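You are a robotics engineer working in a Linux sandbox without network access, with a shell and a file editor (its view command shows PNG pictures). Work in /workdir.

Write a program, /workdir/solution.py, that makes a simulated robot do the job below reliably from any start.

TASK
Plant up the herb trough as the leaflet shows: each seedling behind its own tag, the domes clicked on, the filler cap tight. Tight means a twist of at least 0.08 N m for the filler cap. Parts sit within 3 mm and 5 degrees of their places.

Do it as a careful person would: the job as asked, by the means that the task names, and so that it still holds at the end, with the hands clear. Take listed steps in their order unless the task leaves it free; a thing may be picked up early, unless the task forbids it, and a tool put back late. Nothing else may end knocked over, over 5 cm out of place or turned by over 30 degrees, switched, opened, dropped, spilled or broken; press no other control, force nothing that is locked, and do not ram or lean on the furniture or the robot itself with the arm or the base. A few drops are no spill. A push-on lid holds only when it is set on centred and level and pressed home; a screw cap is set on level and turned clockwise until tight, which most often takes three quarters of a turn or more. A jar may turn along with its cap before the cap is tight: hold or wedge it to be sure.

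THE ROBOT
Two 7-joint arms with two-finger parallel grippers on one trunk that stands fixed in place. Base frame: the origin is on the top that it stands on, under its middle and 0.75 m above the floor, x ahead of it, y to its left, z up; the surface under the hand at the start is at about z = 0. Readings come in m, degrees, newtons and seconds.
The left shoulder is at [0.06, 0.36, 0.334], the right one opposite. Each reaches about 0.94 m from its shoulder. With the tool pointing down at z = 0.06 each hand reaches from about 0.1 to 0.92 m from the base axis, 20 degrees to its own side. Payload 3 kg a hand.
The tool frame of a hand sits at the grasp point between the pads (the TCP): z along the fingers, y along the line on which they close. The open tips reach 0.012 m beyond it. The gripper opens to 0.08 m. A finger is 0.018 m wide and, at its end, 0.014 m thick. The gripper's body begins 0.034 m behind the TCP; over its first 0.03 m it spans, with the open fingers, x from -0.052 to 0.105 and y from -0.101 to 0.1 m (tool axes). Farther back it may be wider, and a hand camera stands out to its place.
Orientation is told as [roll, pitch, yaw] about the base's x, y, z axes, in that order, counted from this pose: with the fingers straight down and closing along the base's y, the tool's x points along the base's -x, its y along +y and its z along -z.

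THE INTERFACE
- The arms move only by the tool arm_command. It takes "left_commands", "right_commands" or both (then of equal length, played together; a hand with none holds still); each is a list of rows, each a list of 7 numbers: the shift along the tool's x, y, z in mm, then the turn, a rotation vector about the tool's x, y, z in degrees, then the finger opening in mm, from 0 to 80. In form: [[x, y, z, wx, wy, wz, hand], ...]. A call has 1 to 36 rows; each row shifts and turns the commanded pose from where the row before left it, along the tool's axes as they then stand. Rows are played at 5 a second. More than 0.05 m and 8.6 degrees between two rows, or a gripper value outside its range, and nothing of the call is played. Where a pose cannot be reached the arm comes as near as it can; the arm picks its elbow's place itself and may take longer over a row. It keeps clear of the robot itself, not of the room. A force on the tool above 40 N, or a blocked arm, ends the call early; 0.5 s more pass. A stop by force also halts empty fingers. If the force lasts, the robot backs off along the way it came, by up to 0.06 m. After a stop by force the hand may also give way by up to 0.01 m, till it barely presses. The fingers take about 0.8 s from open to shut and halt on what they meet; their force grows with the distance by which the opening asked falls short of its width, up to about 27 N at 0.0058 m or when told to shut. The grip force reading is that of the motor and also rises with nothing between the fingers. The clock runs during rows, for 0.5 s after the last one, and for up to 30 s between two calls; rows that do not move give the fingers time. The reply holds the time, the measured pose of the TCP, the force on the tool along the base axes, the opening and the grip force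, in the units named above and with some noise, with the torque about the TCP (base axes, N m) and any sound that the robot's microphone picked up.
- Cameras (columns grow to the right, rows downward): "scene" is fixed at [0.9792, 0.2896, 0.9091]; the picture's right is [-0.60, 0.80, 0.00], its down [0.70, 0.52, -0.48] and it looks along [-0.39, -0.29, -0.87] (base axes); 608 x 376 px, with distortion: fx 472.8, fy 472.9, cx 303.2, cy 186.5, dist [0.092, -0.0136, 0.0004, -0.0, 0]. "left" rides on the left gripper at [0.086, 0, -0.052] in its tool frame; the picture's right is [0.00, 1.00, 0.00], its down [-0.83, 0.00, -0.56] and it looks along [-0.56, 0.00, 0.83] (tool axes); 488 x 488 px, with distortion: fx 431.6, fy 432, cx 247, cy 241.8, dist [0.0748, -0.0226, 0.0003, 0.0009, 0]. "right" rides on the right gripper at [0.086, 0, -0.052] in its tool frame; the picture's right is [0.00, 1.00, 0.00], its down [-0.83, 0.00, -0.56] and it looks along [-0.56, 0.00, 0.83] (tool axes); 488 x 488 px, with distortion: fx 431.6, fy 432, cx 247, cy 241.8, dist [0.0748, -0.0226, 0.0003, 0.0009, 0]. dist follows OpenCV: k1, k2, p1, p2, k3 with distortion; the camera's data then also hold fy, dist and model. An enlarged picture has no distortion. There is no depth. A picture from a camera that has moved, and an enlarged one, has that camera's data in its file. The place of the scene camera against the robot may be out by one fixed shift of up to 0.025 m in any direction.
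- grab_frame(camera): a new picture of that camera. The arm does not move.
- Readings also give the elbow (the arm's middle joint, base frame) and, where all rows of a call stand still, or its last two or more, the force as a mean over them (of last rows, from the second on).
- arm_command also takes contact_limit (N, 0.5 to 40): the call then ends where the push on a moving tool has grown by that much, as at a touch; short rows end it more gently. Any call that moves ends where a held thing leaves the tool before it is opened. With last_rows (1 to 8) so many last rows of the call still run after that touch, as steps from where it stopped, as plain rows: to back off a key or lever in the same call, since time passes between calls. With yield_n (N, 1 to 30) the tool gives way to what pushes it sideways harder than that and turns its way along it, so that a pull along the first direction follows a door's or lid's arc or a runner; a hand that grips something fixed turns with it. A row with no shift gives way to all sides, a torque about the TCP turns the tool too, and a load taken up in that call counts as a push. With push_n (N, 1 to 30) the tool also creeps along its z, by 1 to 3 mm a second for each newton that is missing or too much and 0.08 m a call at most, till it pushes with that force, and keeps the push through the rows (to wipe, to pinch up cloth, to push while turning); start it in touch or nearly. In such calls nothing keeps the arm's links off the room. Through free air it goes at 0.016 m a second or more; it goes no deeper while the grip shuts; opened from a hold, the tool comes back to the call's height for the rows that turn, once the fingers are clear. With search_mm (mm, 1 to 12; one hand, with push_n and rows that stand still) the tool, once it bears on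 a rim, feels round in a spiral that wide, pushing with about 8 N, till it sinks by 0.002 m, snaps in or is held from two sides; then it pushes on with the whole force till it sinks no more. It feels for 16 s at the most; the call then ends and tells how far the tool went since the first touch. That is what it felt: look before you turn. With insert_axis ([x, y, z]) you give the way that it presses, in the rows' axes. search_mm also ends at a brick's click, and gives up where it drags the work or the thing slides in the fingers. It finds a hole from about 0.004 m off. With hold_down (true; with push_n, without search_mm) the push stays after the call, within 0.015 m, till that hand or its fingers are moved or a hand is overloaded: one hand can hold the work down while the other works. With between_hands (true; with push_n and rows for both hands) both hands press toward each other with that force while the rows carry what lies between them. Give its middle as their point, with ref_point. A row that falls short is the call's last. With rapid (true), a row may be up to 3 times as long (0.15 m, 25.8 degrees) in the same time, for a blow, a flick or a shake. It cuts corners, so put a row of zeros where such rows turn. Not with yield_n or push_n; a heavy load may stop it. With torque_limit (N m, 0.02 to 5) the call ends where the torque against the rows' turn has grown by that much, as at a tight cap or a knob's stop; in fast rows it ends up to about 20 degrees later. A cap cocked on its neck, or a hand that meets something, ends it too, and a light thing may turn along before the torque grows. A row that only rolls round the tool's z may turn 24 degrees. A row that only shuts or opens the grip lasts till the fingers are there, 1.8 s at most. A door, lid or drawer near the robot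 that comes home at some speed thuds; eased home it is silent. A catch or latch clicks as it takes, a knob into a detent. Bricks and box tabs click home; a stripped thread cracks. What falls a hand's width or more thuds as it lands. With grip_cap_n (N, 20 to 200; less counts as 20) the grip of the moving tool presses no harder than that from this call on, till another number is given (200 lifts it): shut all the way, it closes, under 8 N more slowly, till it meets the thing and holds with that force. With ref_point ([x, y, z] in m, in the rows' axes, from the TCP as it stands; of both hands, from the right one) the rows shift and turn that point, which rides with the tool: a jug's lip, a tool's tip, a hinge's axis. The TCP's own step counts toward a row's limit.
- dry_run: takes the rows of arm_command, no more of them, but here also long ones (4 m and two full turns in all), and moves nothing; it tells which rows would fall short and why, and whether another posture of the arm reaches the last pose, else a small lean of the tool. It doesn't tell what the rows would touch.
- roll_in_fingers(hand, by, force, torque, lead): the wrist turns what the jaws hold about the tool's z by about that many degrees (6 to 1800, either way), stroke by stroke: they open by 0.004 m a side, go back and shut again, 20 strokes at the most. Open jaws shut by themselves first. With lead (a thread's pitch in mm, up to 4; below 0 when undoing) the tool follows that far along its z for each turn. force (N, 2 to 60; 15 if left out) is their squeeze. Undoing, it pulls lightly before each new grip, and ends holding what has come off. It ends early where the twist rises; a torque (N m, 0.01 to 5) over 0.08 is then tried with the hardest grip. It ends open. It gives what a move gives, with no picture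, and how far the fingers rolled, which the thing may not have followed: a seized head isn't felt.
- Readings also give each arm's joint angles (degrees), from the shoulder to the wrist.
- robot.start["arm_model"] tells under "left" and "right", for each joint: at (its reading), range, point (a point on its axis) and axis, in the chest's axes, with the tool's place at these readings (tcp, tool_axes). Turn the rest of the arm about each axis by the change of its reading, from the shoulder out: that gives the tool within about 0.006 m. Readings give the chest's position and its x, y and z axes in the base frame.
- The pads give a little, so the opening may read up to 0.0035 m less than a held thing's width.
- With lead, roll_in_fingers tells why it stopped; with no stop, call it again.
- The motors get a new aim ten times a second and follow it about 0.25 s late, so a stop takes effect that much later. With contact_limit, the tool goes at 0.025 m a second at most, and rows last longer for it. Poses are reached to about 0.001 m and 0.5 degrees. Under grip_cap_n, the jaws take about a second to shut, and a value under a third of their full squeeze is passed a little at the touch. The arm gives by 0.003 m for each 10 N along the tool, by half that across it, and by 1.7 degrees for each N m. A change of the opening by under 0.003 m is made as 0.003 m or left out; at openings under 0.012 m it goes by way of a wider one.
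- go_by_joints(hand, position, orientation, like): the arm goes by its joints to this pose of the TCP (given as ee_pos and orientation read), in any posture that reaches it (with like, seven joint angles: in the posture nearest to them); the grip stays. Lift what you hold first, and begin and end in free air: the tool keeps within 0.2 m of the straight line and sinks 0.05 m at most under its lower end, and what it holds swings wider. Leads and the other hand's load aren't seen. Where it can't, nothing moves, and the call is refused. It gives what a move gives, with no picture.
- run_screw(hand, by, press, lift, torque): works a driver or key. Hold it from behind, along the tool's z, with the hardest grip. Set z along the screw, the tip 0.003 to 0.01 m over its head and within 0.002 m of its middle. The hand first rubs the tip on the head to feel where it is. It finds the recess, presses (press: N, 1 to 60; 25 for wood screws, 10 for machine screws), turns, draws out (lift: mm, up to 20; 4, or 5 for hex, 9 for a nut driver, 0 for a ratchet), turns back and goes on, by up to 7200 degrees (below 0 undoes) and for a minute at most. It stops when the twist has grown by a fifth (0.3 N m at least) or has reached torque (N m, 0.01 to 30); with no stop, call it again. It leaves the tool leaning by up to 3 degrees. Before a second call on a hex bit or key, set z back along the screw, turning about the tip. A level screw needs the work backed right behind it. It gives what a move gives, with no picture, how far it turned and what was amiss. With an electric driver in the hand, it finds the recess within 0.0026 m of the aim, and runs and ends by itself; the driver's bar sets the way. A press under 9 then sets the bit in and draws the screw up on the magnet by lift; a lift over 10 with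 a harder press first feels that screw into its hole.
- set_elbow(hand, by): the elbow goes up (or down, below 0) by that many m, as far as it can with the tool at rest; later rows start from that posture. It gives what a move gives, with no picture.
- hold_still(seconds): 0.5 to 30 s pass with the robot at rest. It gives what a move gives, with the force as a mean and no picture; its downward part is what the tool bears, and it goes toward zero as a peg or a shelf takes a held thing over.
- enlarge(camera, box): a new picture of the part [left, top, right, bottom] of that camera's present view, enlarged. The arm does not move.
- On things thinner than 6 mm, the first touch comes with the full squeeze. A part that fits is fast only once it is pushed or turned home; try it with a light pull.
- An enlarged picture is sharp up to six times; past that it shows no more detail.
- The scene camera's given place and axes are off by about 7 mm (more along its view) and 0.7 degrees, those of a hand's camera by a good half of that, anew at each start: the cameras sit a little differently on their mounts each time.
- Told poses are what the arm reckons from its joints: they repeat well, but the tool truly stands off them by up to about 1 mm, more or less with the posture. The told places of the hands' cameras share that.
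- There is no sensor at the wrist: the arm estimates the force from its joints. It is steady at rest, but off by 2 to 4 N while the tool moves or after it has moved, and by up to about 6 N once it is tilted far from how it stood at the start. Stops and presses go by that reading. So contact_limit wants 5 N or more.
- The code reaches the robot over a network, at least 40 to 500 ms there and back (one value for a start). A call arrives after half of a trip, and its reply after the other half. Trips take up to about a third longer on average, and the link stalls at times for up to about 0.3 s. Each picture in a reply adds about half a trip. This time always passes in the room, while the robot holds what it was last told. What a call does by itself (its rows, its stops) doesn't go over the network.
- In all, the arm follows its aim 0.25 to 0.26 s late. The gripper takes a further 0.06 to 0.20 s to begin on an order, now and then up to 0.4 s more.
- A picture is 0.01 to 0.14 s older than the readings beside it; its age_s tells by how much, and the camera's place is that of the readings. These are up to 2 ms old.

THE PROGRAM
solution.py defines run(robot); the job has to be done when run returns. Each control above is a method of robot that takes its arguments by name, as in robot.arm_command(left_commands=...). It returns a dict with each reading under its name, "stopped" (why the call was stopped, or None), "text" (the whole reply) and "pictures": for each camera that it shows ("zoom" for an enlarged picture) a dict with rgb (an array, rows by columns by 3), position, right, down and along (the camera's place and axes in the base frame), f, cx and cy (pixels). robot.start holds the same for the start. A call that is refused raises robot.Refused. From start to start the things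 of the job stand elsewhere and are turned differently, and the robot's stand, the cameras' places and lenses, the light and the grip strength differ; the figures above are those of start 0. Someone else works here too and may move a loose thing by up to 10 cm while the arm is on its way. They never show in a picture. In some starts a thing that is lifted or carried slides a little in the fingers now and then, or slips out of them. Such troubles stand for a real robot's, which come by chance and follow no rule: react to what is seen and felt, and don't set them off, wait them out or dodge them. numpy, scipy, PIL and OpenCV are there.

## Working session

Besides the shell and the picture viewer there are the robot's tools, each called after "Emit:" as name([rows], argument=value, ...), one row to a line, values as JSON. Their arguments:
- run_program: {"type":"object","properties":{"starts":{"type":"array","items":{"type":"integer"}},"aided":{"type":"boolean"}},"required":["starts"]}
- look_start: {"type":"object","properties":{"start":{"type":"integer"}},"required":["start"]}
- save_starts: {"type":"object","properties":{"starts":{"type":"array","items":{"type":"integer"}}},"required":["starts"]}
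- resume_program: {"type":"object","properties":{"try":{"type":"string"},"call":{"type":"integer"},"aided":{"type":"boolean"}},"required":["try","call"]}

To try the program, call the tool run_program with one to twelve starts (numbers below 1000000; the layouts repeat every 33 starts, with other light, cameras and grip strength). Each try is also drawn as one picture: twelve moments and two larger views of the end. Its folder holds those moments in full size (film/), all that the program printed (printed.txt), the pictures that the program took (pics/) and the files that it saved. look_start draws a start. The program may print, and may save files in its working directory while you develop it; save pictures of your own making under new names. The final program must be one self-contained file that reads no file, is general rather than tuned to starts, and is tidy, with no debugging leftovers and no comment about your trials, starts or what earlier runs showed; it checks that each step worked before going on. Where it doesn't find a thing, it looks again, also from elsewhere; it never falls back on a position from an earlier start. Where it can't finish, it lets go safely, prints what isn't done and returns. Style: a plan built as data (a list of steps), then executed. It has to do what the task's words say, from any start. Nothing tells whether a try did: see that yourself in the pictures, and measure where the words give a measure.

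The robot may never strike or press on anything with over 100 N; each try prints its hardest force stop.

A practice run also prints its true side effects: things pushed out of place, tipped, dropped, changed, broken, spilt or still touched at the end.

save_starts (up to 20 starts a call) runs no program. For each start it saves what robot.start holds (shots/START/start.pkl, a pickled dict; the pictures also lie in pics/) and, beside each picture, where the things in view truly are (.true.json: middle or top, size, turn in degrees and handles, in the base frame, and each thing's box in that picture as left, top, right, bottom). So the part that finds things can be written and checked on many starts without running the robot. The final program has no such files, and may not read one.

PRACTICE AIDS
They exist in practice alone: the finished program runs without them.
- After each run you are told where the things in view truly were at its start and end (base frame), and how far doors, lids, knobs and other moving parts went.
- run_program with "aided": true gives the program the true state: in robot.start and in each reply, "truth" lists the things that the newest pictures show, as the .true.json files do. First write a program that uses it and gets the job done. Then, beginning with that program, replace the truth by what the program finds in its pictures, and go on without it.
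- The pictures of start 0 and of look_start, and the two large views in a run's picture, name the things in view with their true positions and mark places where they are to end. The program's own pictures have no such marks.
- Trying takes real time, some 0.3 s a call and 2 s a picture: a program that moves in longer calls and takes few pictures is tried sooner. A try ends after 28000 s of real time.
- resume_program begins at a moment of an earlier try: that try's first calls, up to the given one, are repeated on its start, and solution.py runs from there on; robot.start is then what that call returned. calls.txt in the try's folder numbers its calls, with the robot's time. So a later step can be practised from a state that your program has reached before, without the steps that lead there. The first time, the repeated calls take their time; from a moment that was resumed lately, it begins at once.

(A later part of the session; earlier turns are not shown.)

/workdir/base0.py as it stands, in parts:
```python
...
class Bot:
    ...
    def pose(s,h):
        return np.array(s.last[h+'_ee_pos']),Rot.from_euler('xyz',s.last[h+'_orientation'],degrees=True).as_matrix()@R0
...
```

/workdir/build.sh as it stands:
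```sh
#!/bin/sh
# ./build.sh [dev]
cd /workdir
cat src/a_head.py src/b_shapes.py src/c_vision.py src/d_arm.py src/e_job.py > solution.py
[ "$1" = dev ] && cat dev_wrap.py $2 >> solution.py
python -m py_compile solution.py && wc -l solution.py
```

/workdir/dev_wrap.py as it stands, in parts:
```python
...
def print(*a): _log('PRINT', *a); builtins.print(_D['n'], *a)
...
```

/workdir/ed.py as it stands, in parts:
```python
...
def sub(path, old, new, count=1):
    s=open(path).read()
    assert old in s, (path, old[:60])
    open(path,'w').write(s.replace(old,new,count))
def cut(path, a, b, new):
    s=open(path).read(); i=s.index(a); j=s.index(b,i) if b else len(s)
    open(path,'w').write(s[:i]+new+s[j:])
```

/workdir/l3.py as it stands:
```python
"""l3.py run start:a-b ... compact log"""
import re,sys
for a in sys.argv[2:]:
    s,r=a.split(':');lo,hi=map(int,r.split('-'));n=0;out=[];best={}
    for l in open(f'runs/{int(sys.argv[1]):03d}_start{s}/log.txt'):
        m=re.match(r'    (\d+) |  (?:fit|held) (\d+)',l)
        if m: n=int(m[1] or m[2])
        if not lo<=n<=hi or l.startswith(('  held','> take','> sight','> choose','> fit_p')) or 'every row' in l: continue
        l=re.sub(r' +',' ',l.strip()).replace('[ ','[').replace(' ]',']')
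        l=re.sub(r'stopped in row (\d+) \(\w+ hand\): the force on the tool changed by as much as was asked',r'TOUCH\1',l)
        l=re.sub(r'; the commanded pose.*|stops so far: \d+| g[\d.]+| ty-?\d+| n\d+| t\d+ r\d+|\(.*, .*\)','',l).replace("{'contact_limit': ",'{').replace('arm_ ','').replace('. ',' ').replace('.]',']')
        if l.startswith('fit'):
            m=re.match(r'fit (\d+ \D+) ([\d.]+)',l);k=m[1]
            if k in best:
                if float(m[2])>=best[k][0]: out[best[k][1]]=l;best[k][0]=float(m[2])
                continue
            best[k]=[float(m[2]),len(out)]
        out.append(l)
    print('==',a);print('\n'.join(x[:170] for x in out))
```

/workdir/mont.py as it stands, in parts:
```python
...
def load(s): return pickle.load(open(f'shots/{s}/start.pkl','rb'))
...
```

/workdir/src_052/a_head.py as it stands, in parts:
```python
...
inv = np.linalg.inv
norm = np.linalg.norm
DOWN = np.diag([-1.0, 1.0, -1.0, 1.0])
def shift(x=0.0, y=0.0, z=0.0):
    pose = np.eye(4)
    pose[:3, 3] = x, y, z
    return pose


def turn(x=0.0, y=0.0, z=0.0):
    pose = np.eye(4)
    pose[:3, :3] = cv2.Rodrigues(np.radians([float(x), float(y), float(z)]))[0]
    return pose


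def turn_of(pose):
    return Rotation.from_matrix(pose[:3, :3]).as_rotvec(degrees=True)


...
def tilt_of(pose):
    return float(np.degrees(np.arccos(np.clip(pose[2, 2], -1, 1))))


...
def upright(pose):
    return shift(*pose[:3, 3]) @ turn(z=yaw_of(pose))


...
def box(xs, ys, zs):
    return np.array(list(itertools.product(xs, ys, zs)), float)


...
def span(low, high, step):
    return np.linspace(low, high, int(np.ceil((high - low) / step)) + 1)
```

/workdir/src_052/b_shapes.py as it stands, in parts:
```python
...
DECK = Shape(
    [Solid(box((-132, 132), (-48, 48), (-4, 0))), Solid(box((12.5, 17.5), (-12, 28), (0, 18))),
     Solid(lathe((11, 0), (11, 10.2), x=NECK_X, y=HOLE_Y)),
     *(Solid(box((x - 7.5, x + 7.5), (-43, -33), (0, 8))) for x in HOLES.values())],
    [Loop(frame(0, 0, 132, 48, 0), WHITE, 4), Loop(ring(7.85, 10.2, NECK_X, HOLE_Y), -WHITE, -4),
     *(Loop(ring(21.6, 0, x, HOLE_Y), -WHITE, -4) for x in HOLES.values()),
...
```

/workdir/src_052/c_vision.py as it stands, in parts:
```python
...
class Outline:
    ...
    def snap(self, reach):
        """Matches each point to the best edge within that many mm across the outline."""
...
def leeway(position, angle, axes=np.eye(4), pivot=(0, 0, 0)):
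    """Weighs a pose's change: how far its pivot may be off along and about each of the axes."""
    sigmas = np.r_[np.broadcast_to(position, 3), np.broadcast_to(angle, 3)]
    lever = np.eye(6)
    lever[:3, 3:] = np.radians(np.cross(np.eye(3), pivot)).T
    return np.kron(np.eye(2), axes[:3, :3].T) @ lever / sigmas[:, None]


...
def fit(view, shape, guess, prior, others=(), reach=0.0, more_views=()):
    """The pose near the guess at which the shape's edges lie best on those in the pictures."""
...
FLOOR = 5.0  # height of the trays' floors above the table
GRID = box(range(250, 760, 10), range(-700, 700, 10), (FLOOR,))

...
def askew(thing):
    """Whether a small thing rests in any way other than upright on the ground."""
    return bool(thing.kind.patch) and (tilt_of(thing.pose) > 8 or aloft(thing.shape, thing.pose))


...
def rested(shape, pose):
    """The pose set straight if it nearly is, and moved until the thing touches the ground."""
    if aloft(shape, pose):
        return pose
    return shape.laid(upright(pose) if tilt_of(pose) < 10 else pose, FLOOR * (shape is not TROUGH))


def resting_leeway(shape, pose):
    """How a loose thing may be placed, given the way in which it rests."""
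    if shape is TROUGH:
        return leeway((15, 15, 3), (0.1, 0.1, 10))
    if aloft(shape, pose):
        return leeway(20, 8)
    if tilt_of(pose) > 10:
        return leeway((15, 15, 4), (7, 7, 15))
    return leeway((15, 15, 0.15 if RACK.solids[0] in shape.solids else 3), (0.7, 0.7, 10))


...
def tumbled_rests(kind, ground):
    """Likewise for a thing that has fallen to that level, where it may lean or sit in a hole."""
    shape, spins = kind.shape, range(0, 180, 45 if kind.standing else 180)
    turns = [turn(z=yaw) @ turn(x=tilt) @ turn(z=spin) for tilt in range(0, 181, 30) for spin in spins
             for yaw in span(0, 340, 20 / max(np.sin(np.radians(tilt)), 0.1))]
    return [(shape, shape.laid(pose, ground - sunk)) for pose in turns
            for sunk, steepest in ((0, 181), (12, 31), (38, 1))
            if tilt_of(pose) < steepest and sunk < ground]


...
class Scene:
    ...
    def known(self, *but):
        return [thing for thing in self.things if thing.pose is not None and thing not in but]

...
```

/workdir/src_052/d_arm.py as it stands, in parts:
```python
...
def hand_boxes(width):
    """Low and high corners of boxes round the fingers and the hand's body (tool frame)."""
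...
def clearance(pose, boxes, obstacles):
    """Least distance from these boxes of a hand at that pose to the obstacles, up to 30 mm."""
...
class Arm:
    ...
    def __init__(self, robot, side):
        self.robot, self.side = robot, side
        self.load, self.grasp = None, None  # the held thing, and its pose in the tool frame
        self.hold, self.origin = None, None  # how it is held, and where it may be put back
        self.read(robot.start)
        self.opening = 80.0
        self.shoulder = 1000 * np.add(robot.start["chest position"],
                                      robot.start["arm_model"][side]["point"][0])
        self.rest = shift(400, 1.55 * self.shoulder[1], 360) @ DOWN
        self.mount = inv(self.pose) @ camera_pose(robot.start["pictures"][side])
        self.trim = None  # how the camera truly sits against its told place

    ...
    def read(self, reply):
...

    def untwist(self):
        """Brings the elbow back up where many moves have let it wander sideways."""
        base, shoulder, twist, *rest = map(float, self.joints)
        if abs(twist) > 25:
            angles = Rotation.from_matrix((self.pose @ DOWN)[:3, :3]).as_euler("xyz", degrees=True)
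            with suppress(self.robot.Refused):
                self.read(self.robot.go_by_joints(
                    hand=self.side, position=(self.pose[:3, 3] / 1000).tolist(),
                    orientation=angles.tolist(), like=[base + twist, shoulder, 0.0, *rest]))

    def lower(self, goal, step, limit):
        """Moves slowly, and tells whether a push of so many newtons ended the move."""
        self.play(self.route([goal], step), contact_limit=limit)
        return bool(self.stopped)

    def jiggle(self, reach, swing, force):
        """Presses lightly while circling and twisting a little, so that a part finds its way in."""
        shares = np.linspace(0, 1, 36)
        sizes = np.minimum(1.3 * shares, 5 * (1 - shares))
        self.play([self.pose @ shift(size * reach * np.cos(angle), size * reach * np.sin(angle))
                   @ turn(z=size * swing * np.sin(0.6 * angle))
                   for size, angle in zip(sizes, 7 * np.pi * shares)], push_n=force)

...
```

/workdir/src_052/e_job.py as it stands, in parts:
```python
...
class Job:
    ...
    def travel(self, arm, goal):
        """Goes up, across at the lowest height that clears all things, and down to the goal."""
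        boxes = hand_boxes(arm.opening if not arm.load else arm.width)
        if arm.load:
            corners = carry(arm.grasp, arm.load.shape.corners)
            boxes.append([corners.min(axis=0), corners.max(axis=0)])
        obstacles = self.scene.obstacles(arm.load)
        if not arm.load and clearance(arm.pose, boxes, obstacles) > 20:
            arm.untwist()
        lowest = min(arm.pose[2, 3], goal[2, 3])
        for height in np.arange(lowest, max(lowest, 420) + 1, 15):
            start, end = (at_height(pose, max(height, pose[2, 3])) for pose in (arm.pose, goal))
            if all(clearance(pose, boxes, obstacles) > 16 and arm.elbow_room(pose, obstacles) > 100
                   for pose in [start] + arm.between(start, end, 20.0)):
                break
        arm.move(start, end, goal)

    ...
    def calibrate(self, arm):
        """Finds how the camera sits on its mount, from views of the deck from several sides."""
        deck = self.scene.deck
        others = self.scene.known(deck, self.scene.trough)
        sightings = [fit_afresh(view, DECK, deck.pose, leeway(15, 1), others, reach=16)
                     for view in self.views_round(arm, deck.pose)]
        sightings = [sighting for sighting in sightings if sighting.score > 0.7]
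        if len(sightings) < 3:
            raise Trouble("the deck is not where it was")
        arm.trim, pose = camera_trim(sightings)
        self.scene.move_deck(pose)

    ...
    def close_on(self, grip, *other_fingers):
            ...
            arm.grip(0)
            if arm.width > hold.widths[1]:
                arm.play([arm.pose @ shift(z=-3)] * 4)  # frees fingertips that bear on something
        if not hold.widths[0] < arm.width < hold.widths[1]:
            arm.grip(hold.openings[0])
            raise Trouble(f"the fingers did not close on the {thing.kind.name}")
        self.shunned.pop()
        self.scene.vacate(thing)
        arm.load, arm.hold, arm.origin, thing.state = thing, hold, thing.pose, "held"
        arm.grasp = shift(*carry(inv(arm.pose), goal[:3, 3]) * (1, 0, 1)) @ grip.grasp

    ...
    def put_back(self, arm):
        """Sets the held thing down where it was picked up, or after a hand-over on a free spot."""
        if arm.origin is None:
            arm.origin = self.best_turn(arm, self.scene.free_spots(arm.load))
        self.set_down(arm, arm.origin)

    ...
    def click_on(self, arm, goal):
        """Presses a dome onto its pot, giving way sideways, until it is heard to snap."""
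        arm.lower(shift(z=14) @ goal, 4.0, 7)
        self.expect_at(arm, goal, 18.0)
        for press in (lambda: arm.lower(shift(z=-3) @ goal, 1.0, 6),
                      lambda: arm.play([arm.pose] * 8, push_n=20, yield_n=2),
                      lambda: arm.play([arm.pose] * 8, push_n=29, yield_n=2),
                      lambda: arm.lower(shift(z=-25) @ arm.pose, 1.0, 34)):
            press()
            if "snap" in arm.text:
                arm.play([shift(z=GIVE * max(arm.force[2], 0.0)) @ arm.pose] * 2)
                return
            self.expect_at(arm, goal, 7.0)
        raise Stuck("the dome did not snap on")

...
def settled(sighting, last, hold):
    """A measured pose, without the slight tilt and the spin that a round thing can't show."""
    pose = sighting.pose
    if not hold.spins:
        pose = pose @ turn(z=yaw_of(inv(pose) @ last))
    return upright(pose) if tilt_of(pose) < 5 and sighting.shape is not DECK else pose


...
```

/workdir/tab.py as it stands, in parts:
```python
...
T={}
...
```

```bash
cd /workdir && grep -E " 384 go_b" runs/053_start84/log.txt | cut -c1-500; cat > t_uj.py <<'E'
from t_lib import *
import re,sys,ast
from scipy.optimize import least_squares
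st=load(0)
def fk(side,q):
    m=st['arm_model'][side];T=np.eye(4)
    for j in range(7):
        p=1000*np.array(m['point'][j]);T=T@shift(*p)@turn(*np.array(m['axis'][j])*(q[j]-m['at'][j]))@shift(*-p)
    P=shift(*1000*np.array(m['tcp']));P[:3,:3]=np.array(m['tool_axes']).T
    return shift(*1000*np.array(st['chest position']))@T@P
rows=[]
for f in sorted(glob.glob('runs/053_start*/log.txt')):
    tw={}
    for l in open(f):
        m=re.match(r'\s+(\d+) (\w+) ([lr]) .* j(-?\d+)',l)
        if not m: continue
        if m[2]=='go_b':
            k=ast.literal_eval(l[l.index('{'):l.index('}')+1]);side=k['hand'];like=np.array(k['like']);q0=like.copy();q0[2]=tw[m[3]];q0[0]-=q0[2]
            P=fk(side,q0)
            def res(q): D=inv(P)@fk(side,q);return np.r_[D[:3,3],5*turn_of(D),3*(q[2]-int(m[4])),.01*(q-like)]
            q1=least_squares(res,like).x
            dev=[(fk(side,q0+s*(q1-q0))-P)[:3,3] for s in np.linspace(0,1,21)];d=max(dev,key=norm)
            rows.append((abs(tw[m[3]]),f[14:16],m[1],side,int(m[4]),P[:3,3].round(),d.round(),round(norm(d))))
        tw[m[3]]=int(m[4])
rows.sort(key=lambda r:-r[-1]);print(len(rows))
for r in rows[:22]+rows[22::12]: print(*r)
E
python t_uj.py
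```

```text
    384 go_b l 0 {'hand': 'left', 'position': [0.5197, 0.243, 0.3142], 'orientation': [0.0, -44.79999999999999, -90.29999999999998], 'like': [4.700000000000003, 27.9, 0.0, 140.1, 25.4, 49.4, -100.4]} [519.4 243.2 314.4] [  0.3 -44.8 -90.8] F [-0.5 -2.4  0. ] w69.4 g0.1 j3 
75
113 84 384 left 3 [520. 243. 313.] [ -28.    2. -127.] 130
116 85 377 left 3 [521. 243. 313.] [ -23.    2. -117.] 119
41 80 56 left 10 [541. -93. 202.] [ -5.   1. -13.] 14
39 88 58 left 10 [ 558. -126.  200.] [ -5.   0. -12.] 13
38 81 55 left 9 [573. -76. 202.] [ -4.   0. -11.] 12
44 84 411 left 0 [506.  87. 410.] [ -0.  -2. -12.] 12
38 66 66 left 8 [569. -36. 202.] [ -4.   1. -11.] 11
35 71 55 left 8 [578. -67. 200.] [ -3.   0. -10.] 10
37 95 53 left 7 [570.  -9. 201.] [ -3.   1. -10.] 10
36 85 54 left 6 [548.   4. 199.] [-2.  1. -8.] 9
32 70 29 right 3 [549. -22. 293.] [-2.  0. -8.] 8
32 81 174 left 11 [ 541. -199.  152.] [-3.  1. -7.] 8
35 66 163 left -11 [398. 558. 360.] [-2. -0.  7.] 7
38 70 8 right 0 [ 561. -459.  409.] [ 0. -1. -7.] 7
37 71 148 left -15 [399. 558. 361.] [-2. -0.  6.] 7
34 77 186 left 14 [ 495. -167.  149.] [-3.  1. -6.] 7
34 80 211 right -10 [ 400. -557.  358.] [-2.  0.  7.] 7
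35 80 232 left -11 [398. 558. 361.] [-2. -0.  7.] 7
37 81 148 left -15 [397. 558. 360.] [-2. -0.  6.] 7
34 85 147 left -10 [400. 558. 361.] [-2. -0.  7.] 7
38 88 187 left -15 [402. 557. 362.] [-2. -0.  7.] 7
28 94 51 left 3 [548. -35. 233.] [-2.  0. -7.] 7
27 66 262 left 9 [ 545. -165.  146.] [-2.  1. -5.] 6
31 70 151 left -9 [401. 558. 361.] [-1. -0.  5.] 5
34 95 160 left -15 [398. 558. 362.] [-1. -0.  4.] 5
40 88 441 left 3 [472. 239. 244.] [-1.  0. -4.] 4
32 88 123 right -2 [ 475. -404.  238.] [-0.  0. -2.] 2
```

```bash
cd /workdir && cat ed.py res.sh && python - <<'E'
from ed import *
sub(D,'''        """Brings the elbow back up where many moves have let it wander sideways."""
        base, shoulder, twist, *rest = map(float, self.joints)
        if abs(twist) > 25:
            angles = Rotation.from_matrix((self.pose @ DOWN)[:3, :3]).as_euler("xyz", degrees=True)
            with suppress(self.robot.Refused):
                self.read(self.robot.go_by_joints(
                    hand=self.side, position=(self.pose[:3, 3] / 1000).tolist(),
                    orientation=angles.tolist(), like=[base + twist, shoulder, 0.0, *rest]))
''','''        """Brings a wandering elbow back up, in stages so that the tool hardly strays."""
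        position = (self.pose[:3, 3] / 1000).tolist()
        angles = Rotation.from_matrix((self.pose @ DOWN)[:3, :3]).as_euler("xyz", degrees=True)
        with suppress(self.robot.Refused):
            for _ in range(4):
                base, shoulder, twist, *rest = map(float, self.joints)
                if abs(twist) < 25:
                    break
                stage = max(-35.0, min(twist, 35.0))
                self.read(self.robot.go_by_joints(
                    hand=self.side, position=position, orientation=angles.tolist(),
                    like=[base + stage, shoulder, twist - stage, *rest]))
''')
sub(E,'''        for press in (lambda: arm.lower(shift(z=-3) @ goal, 1.0, 6),
''','''        for press in (touch_down,
''')
sub(E,'''until it is heard to snap."""
''','''until it is heard to snap."""
        def touch_down():
            arm.lower(shift(z=-3) @ goal, 1.0, 6)
            if arm.pose[2, 3] - goal[2, 3] > 7:
                arm.jiggle(4.5, 0, 5)

''')
E
./res.sh 53 84 c454 13
```

```text
A,B,C,D,E=('/workdir/src/'+n for n in ('a_head.py','b_shapes.py','c_vision.py','d_arm.py','e_job.py'))
def sub(path, old, new, count=1):
    s=open(path).read()
    assert old in s, (path, old[:60])
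    open(path,'w').write(s.replace(old,new,count))
def cut(path, a, b, new):
    s=open(path).read(); i=s.index(a); j=s.index(b,i) if b else len(s)
    open(path,'w').write(s[:i]+new+s[j:])
#!/bin/sh
# res.sh run start step [stop] [extra.py]: dev build that resumes at that step
cd /workdir; d=$(ls -d runs/$(printf %03d $1)_start$2)
./build.sh dev $5
python - <<PY
import base64
b=open('$d/state$3.pkl','rb').read()
open('solution.py','a').write(f"import base64\n_D['blob']=base64.b64decode({base64.b64encode(b)!r})\n_D['stop']=${4:-99}\n")
PY
echo $d; grep "^STEP $3 " $d/log.txt
2015 solution.py
runs/053_start84
```

Emit:
resume_program(try="053_start84", call=454, aided=true)

```text
start 84: the program ran to its end; ended at 1246 s after 52 calls; force stops 0; side effects: none; picture: runs/054_start84/film.png
truly, at the start (base frame, m): herb trough middle [0.518, -0.046, 0.031], turned 85.0 degrees; pot deck middle [0.49, -0.427, 0.025], turned 173.0 degrees; wick pot middle [0.64, -0.077, 0.027], turned -20.0 degrees; basil seedling middle [0.563, 0.25, 0.036], turned 81.0 degrees; basil tag middle [0.655, 0.322, 0.025], turned 81.0 degrees; wick pot middle [0.502, -0.322, 0.032], turned 83.0 degrees; chive seedling middle [0.576, 0.334, 0.038], turned 81.0 degrees; chive tag middle [0.629, 0.154, 0.025], turned 81.0 degrees; red kale seedling middle [0.55, 0.166, 0.035], turned 81.0 degrees; red kale tag middle [0.642, 0.238, 0.025], turned 81.0 degrees; filler cap middle [0.51, -0.254, 0.013], turned 83.0 degrees; clear dome middle [0.435, 0.189, 0.034], turned 124.0 degrees; clear dome middle [0.469, 0.265, 0.047], turned 81.0 degrees; clear dome middle [0.482, 0.349, 0.047], turned 81.0 degrees; parts tray middle [0.553, 0.252, 0.012], turned 81.0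 degrees; folded shorts middle [0.603, 0.652, 0.024], turned 85.0 degrees
truly, at the end (base frame, m): herb trough middle [0.518, -0.047, 0.031], turned 85.0 degrees; pot deck middle [0.519, -0.048, 0.067], turned 85.0 degrees; wick pot middle [0.501, -0.136, 0.048], turned 15.0 degrees; basil seedling middle [0.501, -0.136, 0.079], turned 79.0 degrees; basil tag middle [0.548, -0.14, 0.07], turned 85.0 degrees; wick pot middle [0.508, -0.066, 0.048], turned 112.0 degrees; chive seedling middle [0.508, -0.066, 0.081], turned 151.0 degrees; chive tag middle [0.554, -0.071, 0.07], turned 85.0 degrees; wick pot middle [0.514, 0.003, 0.048], turned 26.0 degrees; red kale seedling middle [0.515, 0.003, 0.078], turned 76.0 degrees; red kale tag middle [0.561, -0.001, 0.07], turned 84.0 degrees; filler cap middle [0.52, 0.061, 0.069], turned -72.0 degrees; clear dome middle [0.514, 0.003, 0.105], turned -163.0 degrees; clear dome middle [0.501, -0.136, 0.105], turned 81.0 degrees; clear dome middle [0.508, -0.066, 0.105], turned 71.0 degrees; orange walking shorts middle [0.326, 0.646, 0.028], its own corners (two of the hem, then the upper outer ends) [[0.292, 0.673, 0.001], [0.289, 0.579, 0.001], [0.274, 0.567, 0.044], [0.266, 0.696, 0.011]], the middle of its top edge [0.308, 0.564, 0.051], 22% lying open
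502 []
```

```bash
cd /workdir && python l3.py 54 84:478-502 | cut -c1-200
```

```text
== 84:478-502
479 r 22 [436.8 -417.4 291.2] [0 20.2 7.4] F [-0.1 2.8 -1.9] w79.9 j9
> pick right dome at72 lean0
483 r 9 [466.3 -412 146] [-1.4 9.5 5.3] F [0.3 1.8 1.1] w33.5 j9
fit 484 dome 0.95 1.00 [442.1 -416.1 9.3] y5.7 l[-2.3 9.8] d [-0.1 0 0] ERR [-0.9 0.6 -1] tt9
485 r 8 {8} [460.1 -411.9 116.6] [-1.2 10.1 5.8] F [0.2 1.4 -0.3] w33.5 j9
fit 486 dome 0.93 1.00 [442.2 -416.1 9.6] y4.3 l[-2.2 9.6] d [0 -0 -0] ERR [-0.9 0.5 -0.7] tt9
487 r 7 {8} [456.2 -412.6 92.8] [-1.3 9.9 5.8] F [-0.5 1.6 0.3] w33.5 j8
488 r 3 [456.2 -412.6 92.8] [-1.3 9.9 5.8] F [-0.5 1.6 0.3] w12.5 j8
489 r 6 {30} [456.1 -412.4 114.4] [-1.3 9.9 5.8] F [-0.4 1.8 -2] w12.5 j8
490 r 3 [455.7 -412.6 137.4] [-1.3 9.9 5.9] F [0 2.1 -2.4] w12.5 j9
fit 491 knob 0.97 0.41 [441.4 -415.4 53.7] y6.0 l[-2.2 9.6] d [0.1 0.6 0.2] ERR [-0.7 1.1 -0.6] tt9
> set_in right dome
492 r 33 [516 3.5 226.3] [0 0 84.9] F [-0.5 1.8 1.1] w12.5 j29
fit 493 knob 1.00 0.41 [515.3 3.6 141.9] y85.0 l[0.1 0.1] d [-0.1 -0.2 0.2] ERR [-1.6 -0.5 -0.8] tt1
fit 493 deck 1.00 0.14 [518.2 -47 60.5] y85.1 l[-0 -0.1] d [0.1 0 0] ERR [0.2 1 0.5] tt0
fit 493 pot 0.99 0.51 [514 3.7 21.9] y85.0 l[0 0] d [0.1 -0.2 -0] ERR [0 0.7 0.4] tt0
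494 r 3 [513.9 4.1 206.6] [0 0 84.9] F [-0.7 1.2 1.7] w12.5 j28
fit 495 knob 0.98 0.41 [513.1 4.2 122.4] y85.0 l[0.2 0.1] d [-0.1 0 0] ERR [-0.8 0.1 -0.3] tt1
fit 495 deck 1.00 0.13 [518.2 -47 60.6] y85.1 l[-0 -0.1] d [-0.1 -0 0.1] ERR [0.1 1 0.6] tt0
fit 495 pot 1.00 0.42 [513.9 4 22] y85.0 l[0 0] d [-0 0.3 -0] ERR [-0.1 1 0.5] tt0
496 r 12 {7} [514.8 4.3 162.1] [-0.2 0.4 84.9] F [-0.5 0.7 0.7] w12.5 j26
497 r 17 {6} [515.4 3.8 149] [-0.2 0.4 84.9] F [-0.1 0.8 0.1] w12.5 j26 TOUCH17
498 r 8 {'push_n': 20, 'yield_n': 2} [515.4 4 147.7] [0 0.3 84.9] F [-0.9 1.1 19.1] w12.5 j26 heard: snap
499 r 2 [514 2.9 147.8] [0.1 0.4 84.9] F [0.8 1.4 4.4] w12.5 j26
500 r 3 [514 2.8 147.8] [0.1 0.4 84.9] F [0.2 1.2 -0.7] w30.5 j26
501 r 4 [513.7 2.6 205.8] [0.3 0.6 85.4] F [-0.5 1.3 -0.8] w30.5 j28
> check_seated right dome dome
fit 502 deck 1.00 0.20 [517.9 -46.8 60.7] y85.1 l[0 -0.1] d [-0.3 0.2 0.1] ERR [-1.1 1.2 0.7] tt0
fit 502 dome 0.95 0.96 [513.5 4.2 64.5] y85.0 l[1.6 -0.1] d [-0.1 0 -0.3] ERR [-0.6 0 0.8] tt0
PRINT []
```

```bash
cd /workdir && python - <<'E'
from ed import *
sub(C,'''GRID = box(''','''PLUMB = 5.0  # a thing that seems to lean by less than this stands straight
GRID = box(''')
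sub(C,"(tilt_of(thing.pose) > 8 or","(tilt_of(thing.pose) > PLUMB or")
sub(C,"upright(pose) if tilt_of(pose) < 10 else pose","upright(pose) if tilt_of(pose) < PLUMB else pose")
sub(C,"    if tilt_of(pose) > 10:","    if tilt_of(pose) > PLUMB:")
sub(C,'''    turns = [turn(z=yaw) @ turn(x=tilt) @ turn(z=spin) for tilt in range(0, 181, 30) for spin in spins
''','''    turns = [turn(z=yaw) @ turn(x=tilt) @ turn(z=spin)
             for tilt in (12, *range(0, 181, 30)) for spin in spins
''')
sub(E,"if tilt_of(pose) < 5 and sighting","if tilt_of(pose) < PLUMB and sighting")
sub(E,'''        arm.load, arm.hold, arm.origin, thing.state = thing, hold, thing.pose, "held"
''','''        arm.load, arm.hold, thing.state = thing, hold, "held"
        arm.origin = None if askew(thing) and tilt_of(thing.pose) < 45 else thing.pose
''')
sub(E,'''"""Sets the held thing down where it was picked up, or after a hand-over on a free spot."""''','''"""Sets the held thing down where it was, if it rested well there, or else on a free spot."""''')
E
cat > x_b.py <<'E'
_si=Job.set_in;_bs=[4.5,-4.5,3.0]
def _si2(job,arm,step,spin,bias): return _si(job,arm,step,spin,_bs.pop(0) if _bs else bias)
Job.set_in=_si2
E
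./res.sh 53 85 11 13 x_b.py
```

```text
2021 solution.py
runs/053_start85
STEP 11 dome call 294 t610 r737
```

Emit:
resume_program(try="053_start85", call=294, aided=true)

```text
start 85: the program ran to its end; ended at 874 s after 134 calls; force stops 0; side effects: none; picture: runs/055_start85/film.png
truly, at the start (base frame, m): herb trough middle [0.522, -0.03, 0.031], turned 85.0 degrees; pot deck middle [0.458, -0.463, 0.024], turned 151.0 degrees; wick pot middle [0.618, -0.264, 0.032], turned -73.0 degrees; basil seedling middle [0.537, 0.271, 0.036], turned 88.0 degrees; basil tag middle [0.621, 0.353, 0.025], turned 88.0 degrees; wick pot middle [0.529, -0.306, 0.032], turned 90.0 degrees; chive seedling middle [0.553, 0.358, 0.038], turned -74.0 degrees; chive tag middle [0.614, 0.183, 0.025], turned 88.0 degrees; wick pot middle [0.452, -0.229, 0.032], turned 89.0 degrees; red kale seedling middle [0.553, 0.17, 0.035], turned -131.0 degrees; red kale tag middle [0.617, 0.268, 0.025], turned 88.0 degrees; filler cap middle [0.529, -0.237, 0.013], turned 90.0 degrees; clear dome middle [0.434, 0.188, 0.034], turned 135.0 degrees; clear dome middle [0.442, 0.275, 0.047], turned 88.0 degrees; clear dome middle [0.446, 0.36, 0.047], turned 88.0 degrees; parts tray middle [0.527, 0.272, 0.012], turned 88.0 degrees
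truly, at the end (base frame, m): herb trough middle [0.522, -0.029, 0.031], turned 85.0 degrees; pot deck middle [0.523, -0.029, 0.067], turned 85.0 degrees; wick pot middle [0.513, -0.049, 0.048], turned -60.0 degrees; basil seedling middle [0.508, -0.118, 0.079], turned 57.0 degrees; basil tag middle [0.554, -0.123, 0.07], turned 85.0 degrees; wick pot middle [0.519, 0.02, 0.048], turned 101.0 degrees; chive seedling middle [0.513, -0.049, 0.081], turned -5.0 degrees; chive tag middle [0.56, -0.053, 0.07], turned 85.0 degrees; wick pot middle [0.508, -0.118, 0.048], turned 116.0 degrees; red kale seedling middle [0.518, 0.02, 0.078], turned -134.0 degrees; red kale tag middle [0.565, 0.017, 0.07], turned 85.0 degrees; filler cap middle [0.524, 0.079, 0.069], turned -122.0 degrees; clear dome middle [0.519, 0.02, 0.105], turned -138.0 degrees; clear dome middle [0.508, -0.118, 0.105], turned 81.0 degrees; clear dome middle [0.513, -0.049, 0.105], turned 10.0 degrees; orange walking shorts middle [0.265, 0.644, 0.028], its own corners (two of the hem, then the upper outer ends) [[0.229, 0.668, 0.001], [0.235, 0.573, 0.001], [0.221, 0.561, 0.044], [0.201, 0.688, 0.011]], the middle of its top edge [0.255, 0.561, 0.051], 22% lying open
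422 []
```

```bash
cd /workdir && grep -E "TOUCH|push_n|go_b|PRINT|STEP|contact_limit': 6" runs/055_start85/log.txt | sed -E "s/\{'hand.*\}//" | cut -c1-200; python l3.py 53 95:410-424 | cut -c1-170;  python l3.py 53 94:80-92 | cut -c1-170; python l3.py 53 88:60-70 | cut -c1-170
```

```text
STEP 11 dome call 294 t0 r477
    313 arm_ l 19 {'contact_limit': 6} [ 510.  -114.5  159. ] [  -0.1   -0.1 -110.4] F [-1.7  1.2  1.4] w12.9 g38.9 j11 stopped in row 10 (left hand): the force on the tool changed by as much as was a
    314 arm_ l 36 {'push_n': 5} [ 510.3 -114.8  149.9] [   0.    -0.1 -110.3] F [0.7 2.1 4.7] w12.9 g39.2 j11 
    315 arm_ l 8 {'push_n': 20, 'yield_n': 2} [ 508.3 -116.2  148.3] [   0.5   -0.1 -110.4] F [-1.   0.4 17.9] w12.9 g38.3 j11 heard: snap
STEP 12 dome call 319 t662 r561
    338 arm_ l 18 {'contact_limit': 6} [514.  -52.2 158.6] [ -0.1   0.1 -80. ] F [-0.3  1.3 -0.7] w12.5 g39.2 j7 stopped in row 12 (left hand): the force on the tool changed by as much as was asked; t
    339 arm_ l 36 {'push_n': 5} [514.3 -51.9 149.7] [ -0.1   0.2 -80. ] F [-1.6  4.8  5.5] w12.3 g38.9 j7 
    340 arm_ l 8 {'push_n': 20, 'yield_n': 2} [513.6 -49.8 148.2] [  0.   -0.5 -79.9] F [ 0.9  3.9 16.3] w12.4 g39.4 j7 heard: snap
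STEP 13 dome call 344 t711 r645
    380 go_b l 0  [521.3 250.4 307.2] [ -0.1 -50.1 -89.9] F [-2.4  1.4  0.5] w70.0 g0.0 j109 
    381 go_b l 0  [521.3 250.3 307.3] [ -0.1 -50.1 -89.9] F [-0.8  1.2  0.3] w70.0 g0.1 j108 
    382 go_b l 0  [521.3 250.2 307.3] [ -0.1 -50.1 -90. ] F [-1.1  1.5  0.7] w70.0 g0.0 j106 
    383 go_b l 0  [521.3 250.5 307.1] [ -0.1 -50.1 -89.9] F [-0.9 -0.5  1.8] w70.0 g0.0 j105 
    392 arm_ r 16 {'contact_limit': 6} [ 500.9 -409.7   88.4] [ 0.2  0.2 45.1] F [ 1.3 -0.2  2. ] w12.9 g39.5 j-9 stopped in row 13 (right hand): the force on the tool changed by as much as was asked;
    417 arm_ r 18 {'contact_limit': 6} [519.4  19.4 149.9] [-0.2  1.  85.7] F [ 1.2 -1.3  6.3] w12.9 g39.0 j14 
    418 arm_ r 8 {'push_n': 20, 'yield_n': 2} [519.6  20.1 148.6] [-0.6  0.1 85.7] F [ 2.2 -1.  16.8] w12.9 g39.2 j14 heard: snap
PRINT []
    423 go_b l 0  [399.8 558.3 360.1] [ 0.1 -0.2 -0.1] F [1.  0.4 0.4] w70.0 g0.1 j127 
    424 go_b l 0  [399.7 558.3 360.2] [ 0.1 -0.2 -0.1] F [ 0.5 -1.  -0.5] w70.0 g0.1 j126 
    425 go_b l 0  [399.8 558.2 360.3] [ 0.1 -0.3 -0.1] F [ 1.9  0.  -0.7] w70.0 g0.1 j126 
    426 go_b l 0  [399.8 558.4 360.1] [ 0.1 -0.2 -0.1] F [0.5 0.2 0.5] w70.0 g0.0 j125 
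== 95:410-424
410 r 7 {8} [569.5 -430.6 90.2] [0.2 0.2 31.6] F [-1.4 0 -0.2] w33.6 j-9
411 r 3 [569.3 -430.1 90.2] [0.2 0.1 31.6] F [-1 -0.2 -0.1] w12.5 j-9
412 r 6 {30} [569.2 -429.6 112.2] [0.2 0.2 31.6] F [-0.5 0.2 -2.7] w12.5 j-9
413 r 3 [568.9 -429.5 135.6] [0.1 0 31.6] F [-0.6 0.1 -0.8] w12.5 j-10
fit 414 knob 0.93 0.41 [569.1 -429.8 51.3] y31.6 l[0.2 -0] d [0.6 -0.3 0.4] ERR [0 0.1 0.6] tt1
> set_in right dome
415 r 33 [525.2 3.4 222.7] [0.3 0.5 83.4] F [-2.6 -1.2 0.4] w12.5 j13
fit 416 knob 1.00 0.42 [525.3 2.7 138.6] y83.3 l[-0.3 0.4] d [-0 0 0.1] ERR [0.6 -0.1 0.9] tt1
fit 416 deck 0.60 0.15 [541.7 -41.2 59.3] y99.3 l[-0.3 0.2] d [1.4 4.6 0.3] ERR [-0.3 2.8 -0.7] tt0
fit 416 pot 1.00 0.42 [526.6 4.2 20.6] y99.2 l[-0.4 -0.1] d [1.2 -2.7 0] ERR [0.6 0.4 -0.9] tt0
417 r 2 [526.3 4.9 204.1] [0.2 0.5 84.4] F [-0.8 0.2 1] w12.5 j10
fit 418 knob 1.00 0.42 [526.3 4.1 120.2] y84.3 l[-0.2 0.4] d [-0 0 0] ERR [0.6 0.3 0.5] tt0
fit 418 deck 0.48 0.15 [541.8 -41.1 59.6] y99.3 l[-0.2 0.2] d [0.1 0.2 0.3] ERR [-0.1 3 -0.4] tt0
PRINT dome: the trough is not where it was
419 r 5 [526.6 5.4 266.1] [0.3 0.5 84.4] F [-1.5 -2.2 -0.3] w12.5 j10
420 r 34 [400.2 -557.3 363] [-0.3 0.1 0] F [-0.6 -0.2 0] w12.5 j-18
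421 l 22 [443.1 40.3 218.4] [0.2 -5.8 -39.8] F [0 0.9 0.1] w80.0 j31
fit 422 deck 0.99 0.43 [541.2 -45.5 59.3] y98.5 l[-0.2 0.2] d [-0.5 -4.2 0] ERR [-0.7 -1.4 -0.7] tt0
423 go_b l 0 {'hand': 'left', 'position': [0.4433218324887855, 0.04017103693929983, 0.21837214979603162], 'orientation': [0.18101523916946585, -5.788723225086732, -39.844
424 l 22 [400.6 557.9 361.1] [0.3 0.1 0.3] F [1.7 -2.6 -0.9] w80.0 j-8
> set_in right dome
== 94:80-92
80 roll r 0 {'hand': 'right', 'by': 900, 'torque': 0.14, 'lead': 3} [538.1 83.6 79.7] [-0.9 -0.4 91.5] F [0.1 0 -0.2] w44.5 j21 fingers rolled: 534.0 | strokes: 6 | stopp
81 r 3 [538.1 83.6 79.7] [-0.9 -0.4 91.5] F [0.3 0 0] w44.5 j21
82 r 4 [537.6 83.5 139.8] [-0.9 -0.4 91.5] F [-0.1 -0.4 -0.5] w44.5 j23
> check_seated right filler cap filler cap
fit 83 deck 1.00 0.27 [540.1 -24 61.7] y86.0 l[0.1 -0.1] d [2.5 -0.7 0.1] ERR [0.1 1 1.7] tt0
fit 83 filler cap 0.96 1.00 [539.6 84.1 62.3] y86.0 l[0 -0.3] d [0 -0.2 -0.7] ERR [-0.4 0.1 1.3] tt0
STEP 2 pot call 83
SAVE c83
84 r 22 [667.2 -123.4 240.1] [0 24.4 21.2] F [-0.6 1.2 -0.6] w79.6 j8
> inspect pot
> pick right pot at45.5 lean0
88 r 30 [667.2 -124.3 113] [0 -0.1 132.2] F [-1 -1.2 0.1] w65.6 j26
fit 89 pot 0.87 1.00 [666.4 -124.7 1.3] y132.4 l[-0.1 -0.2] d [-0 -0 0] ERR [-0.7 0.3 0.8] tt0
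90 r 8 {8} [666.3 -124.3 82.2] [0.1 -0.1 132.7] F [0 0 0.5] w65.6 j24
fit 91 pot 0.74 1.00 [666.2 -124.4 1.4] y134.8 l[0.4 -0] d [0 0.1 -0.1] ERR [-0.8 0.4 0.9] tt0
92 r 6 {8} [665.9 -123.9 59.3] [0.1 -0.1 132.7] F [0.6 -0.4 0.8] w65.6 j23
== 88:60-70
fit 60 deck 1.00 1.00 [526.8 -160.4 57.5] y91.0 l[-0.3 0] d [0 0 -0] ERR [1.8 -6.4 -2.5] tt0
trims []
61 l 28 [402 557.5 362.7] [0.2 0.5 -0.3] F [-0.9 -1.3 1.4] w79.9 j-38
62 r 14 [573.8 -361.8 228.7] [-0.4 34.4 -0.8] F [-1.3 -0.6 -2.3] w79.9 j22
scene pot [432.8 -399 6.6] y-2.5 l[-0.4 0.3]
> inspect filler cap
> make_room filler cap
> pick right filler cap at8 lean0
66 r 22 [532.1 -359.7 84.3] [0.2 -0.1 60.4] F [0.7 0 1.5] w38.6 j27
fit 67 filler cap 0.10 1.00 [545.4 -362.5 5.5] y59.9 l[-0 -0] d [0.2 -0.1 0.1] ERR [-49.6 31.5 0.5] tt0
PRINT filler cap: the filler cap is not where it was
> recover
68 r 3 [531.8 -359.8 134.1] [0 -0.2 60.4] F [0.7 0.7 -1.9] w38.6 j33
69 go_b r 0 {'hand': 'right', 'position': [0.5318, -0.3598, 0.1341], 'orientation': [-6.3611093629270335e-15, -0.2000000000000003, 60.400000000000006], 'like': [-1.200000
70 r 17 [562 -136.6 251] [-0.1 33.9 23.7] F [-2.4 0.8 -1.6] w79.5 j14
```

```bash
cd /workdir && python - <<'E'
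from ed import *
cut(D,'    def untwist(self):','    def lower(self','''    def untwist(self, obstacles):
        """Brings a wandering elbow back up, if there is room for the tool to dip meanwhile."""
        base, shoulder, twist, *rest = map(float, self.joints)
        dips = [shift(z=-drop) @ self.pose for drop in span(0, twist ** 2 / 90, 25)]
        if abs(twist) > 25 and all(pose[2, 3] > 80 and clearance(pose, hand_boxes(80), obstacles) > 20
                                   for pose in dips):
            angles = Rotation.from_matrix((self.pose @ DOWN)[:3, :3]).as_euler("xyz", degrees=True)
            with suppress(self.robot.Refused):
                self.read(self.robot.go_by_joints(
                    hand=self.side, position=(self.pose[:3, 3] / 1000).tolist(),
                    orientation=angles.tolist(), like=[base + twist, shoulder, 0.0, *rest]))

''')
sub(E,'''        if not arm.load and clearance(arm.pose, boxes, obstacles) > 20:
            arm.untwist()
''','''        if not arm.load:
            arm.untwist(obstacles)
''')
sub(E,'''        deck = self.scene.deck
        sighting = fit(view, DECK, deck.pose, leeway((3, 3, 0.4), (0.15, 0.15, 1.5)),
                       self.scene.known(deck, self.scene.trough), reach)
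''','''        deck, prior = self.scene.deck, leeway((3, 3, 0.4), (0.15, 0.15, 1.5))
        others = self.scene.known(deck, self.scene.trough)
        sighting = max((fit(view, DECK, deck.pose, prior, others, within) for within in (0, reach)),
                       key=score_of)
''')
E
./build.sh dev; python l3.py 53 75:128-150 | cut -c1-170
```

```text
2017 solution.py
== 75:128-150
128 r 11 [482.3 -378 117.6] [0 -0.3 3] F [0.5 -0.5 0.6] w65.8 j-9
fit 129 pot 0.86 1.00 [482.5 -378.2 5.1] y2.9 l[-0.3 0.3] d [-0.1 -0 0] ERR [0.6 -0.1 -0.4] tt0
130 r 8 {8} [482.5 -377.6 85.9] [-0.3 0.2 3] F [0.2 -0.9 -1.2] w65.8 j-8
fit 131 pot 0.81 1.00 [482.3 -378.1 5.3] y6.3 l[0 0.4] d [-0.1 0 0] ERR [0.5 -0.1 -0.2] tt0
132 r 6 {8} [482 -379.1 62.9] [0.1 0.5 3] F [0.5 -1.2 -0.8] w65.8 j-7
133 r 3 [482.3 -379 63.6] [0.3 0.2 3] F [0.5 -1.1 -0.4] w48.7 j-6
134 r 6 {30} [482.4 -378.5 85.8] [0.3 0.2 3] F [0.1 -1.9 -1.7] w48.7 j-8
135 r 3 [482.2 -379.2 109.4] [0.3 0.2 3] F [0.1 -1.3 -1.4] w48.7 j-8
fit 136 pot 0.71 0.71 [483 -378.7 50.9] y2.9 l[0.2 -0.3] d [1 0.2 -0.1] ERR [-0.1 0.2 0.4] tt0
> set_in right pot
137 r 27 [482.3 -379.6 153.1] [0.6 0.3 3] F [0 -0.1 -1] w16.3 j-9 stopped in row 4 (right hand): the held thing left the tool
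PRINT pot: stopped in row 4 (right hand): the held thing left the tool
> recover
138 r 4 [482.1 -379.8 203] [0.6 0.3 3] F [0.1 -0.7 -0.7] w0.0 j-9
fit 139 pot 0.12 0.58 [482.7 -378.6 147.2] y3.0 l[0.4 -0.1] d [-0.1 -0.1 -0.3] ERR [1.6 0.2 141.7] tt0
140 r 17 [549.2 0.8 248.6] [-0.2 34.2 36.2] F [0.6 -3.1 0.4] w79.7 j12
fit 141 deck 1.00 0.74 [515.5 -23.9 60.9] y96.3 l[0 0] d [-0.1 -0.1 -0.1] ERR [-0.5 0.1 0.9] tt0
SAVE c141
142 r 17 [523.7 -380.5 234.6] [0.3 34.3 -2.2] F [-1.1 -2.2 0.3] w79.7 j-5
> inspect pot
> pick right pot at45.5 lean0
146 r 11 [482.1 -379.4 117.4] [-0.2 -0.2 2.9] F [0.9 -0.4 0.1] w65.5 j-4
fit 147 pot 0.86 1.00 [481.4 -379.1 5.2] y0.2 l[-0.2 0.6] d [-0.2 -0 0.1] ERR [0.6 0.1 -0.3] tt0
148 r 8 {8} [482.2 -379.6 86.5] [-0.2 -0.1 3.4] F [0.4 -1 0.5] w65.5 j-4
fit 149 pot 0.75 1.00 [481.7 -379 5.1] y3.0 l[-0.3 0.3] d [0.3 0 0.1] ERR [0.9 0.1 -0.4] tt0
150 r 6 {8} [481.9 -380.4 62.3] [-0.2 -0.1 3.4] F [0.2 -0.9 -0.5] w65.5 j-3
```

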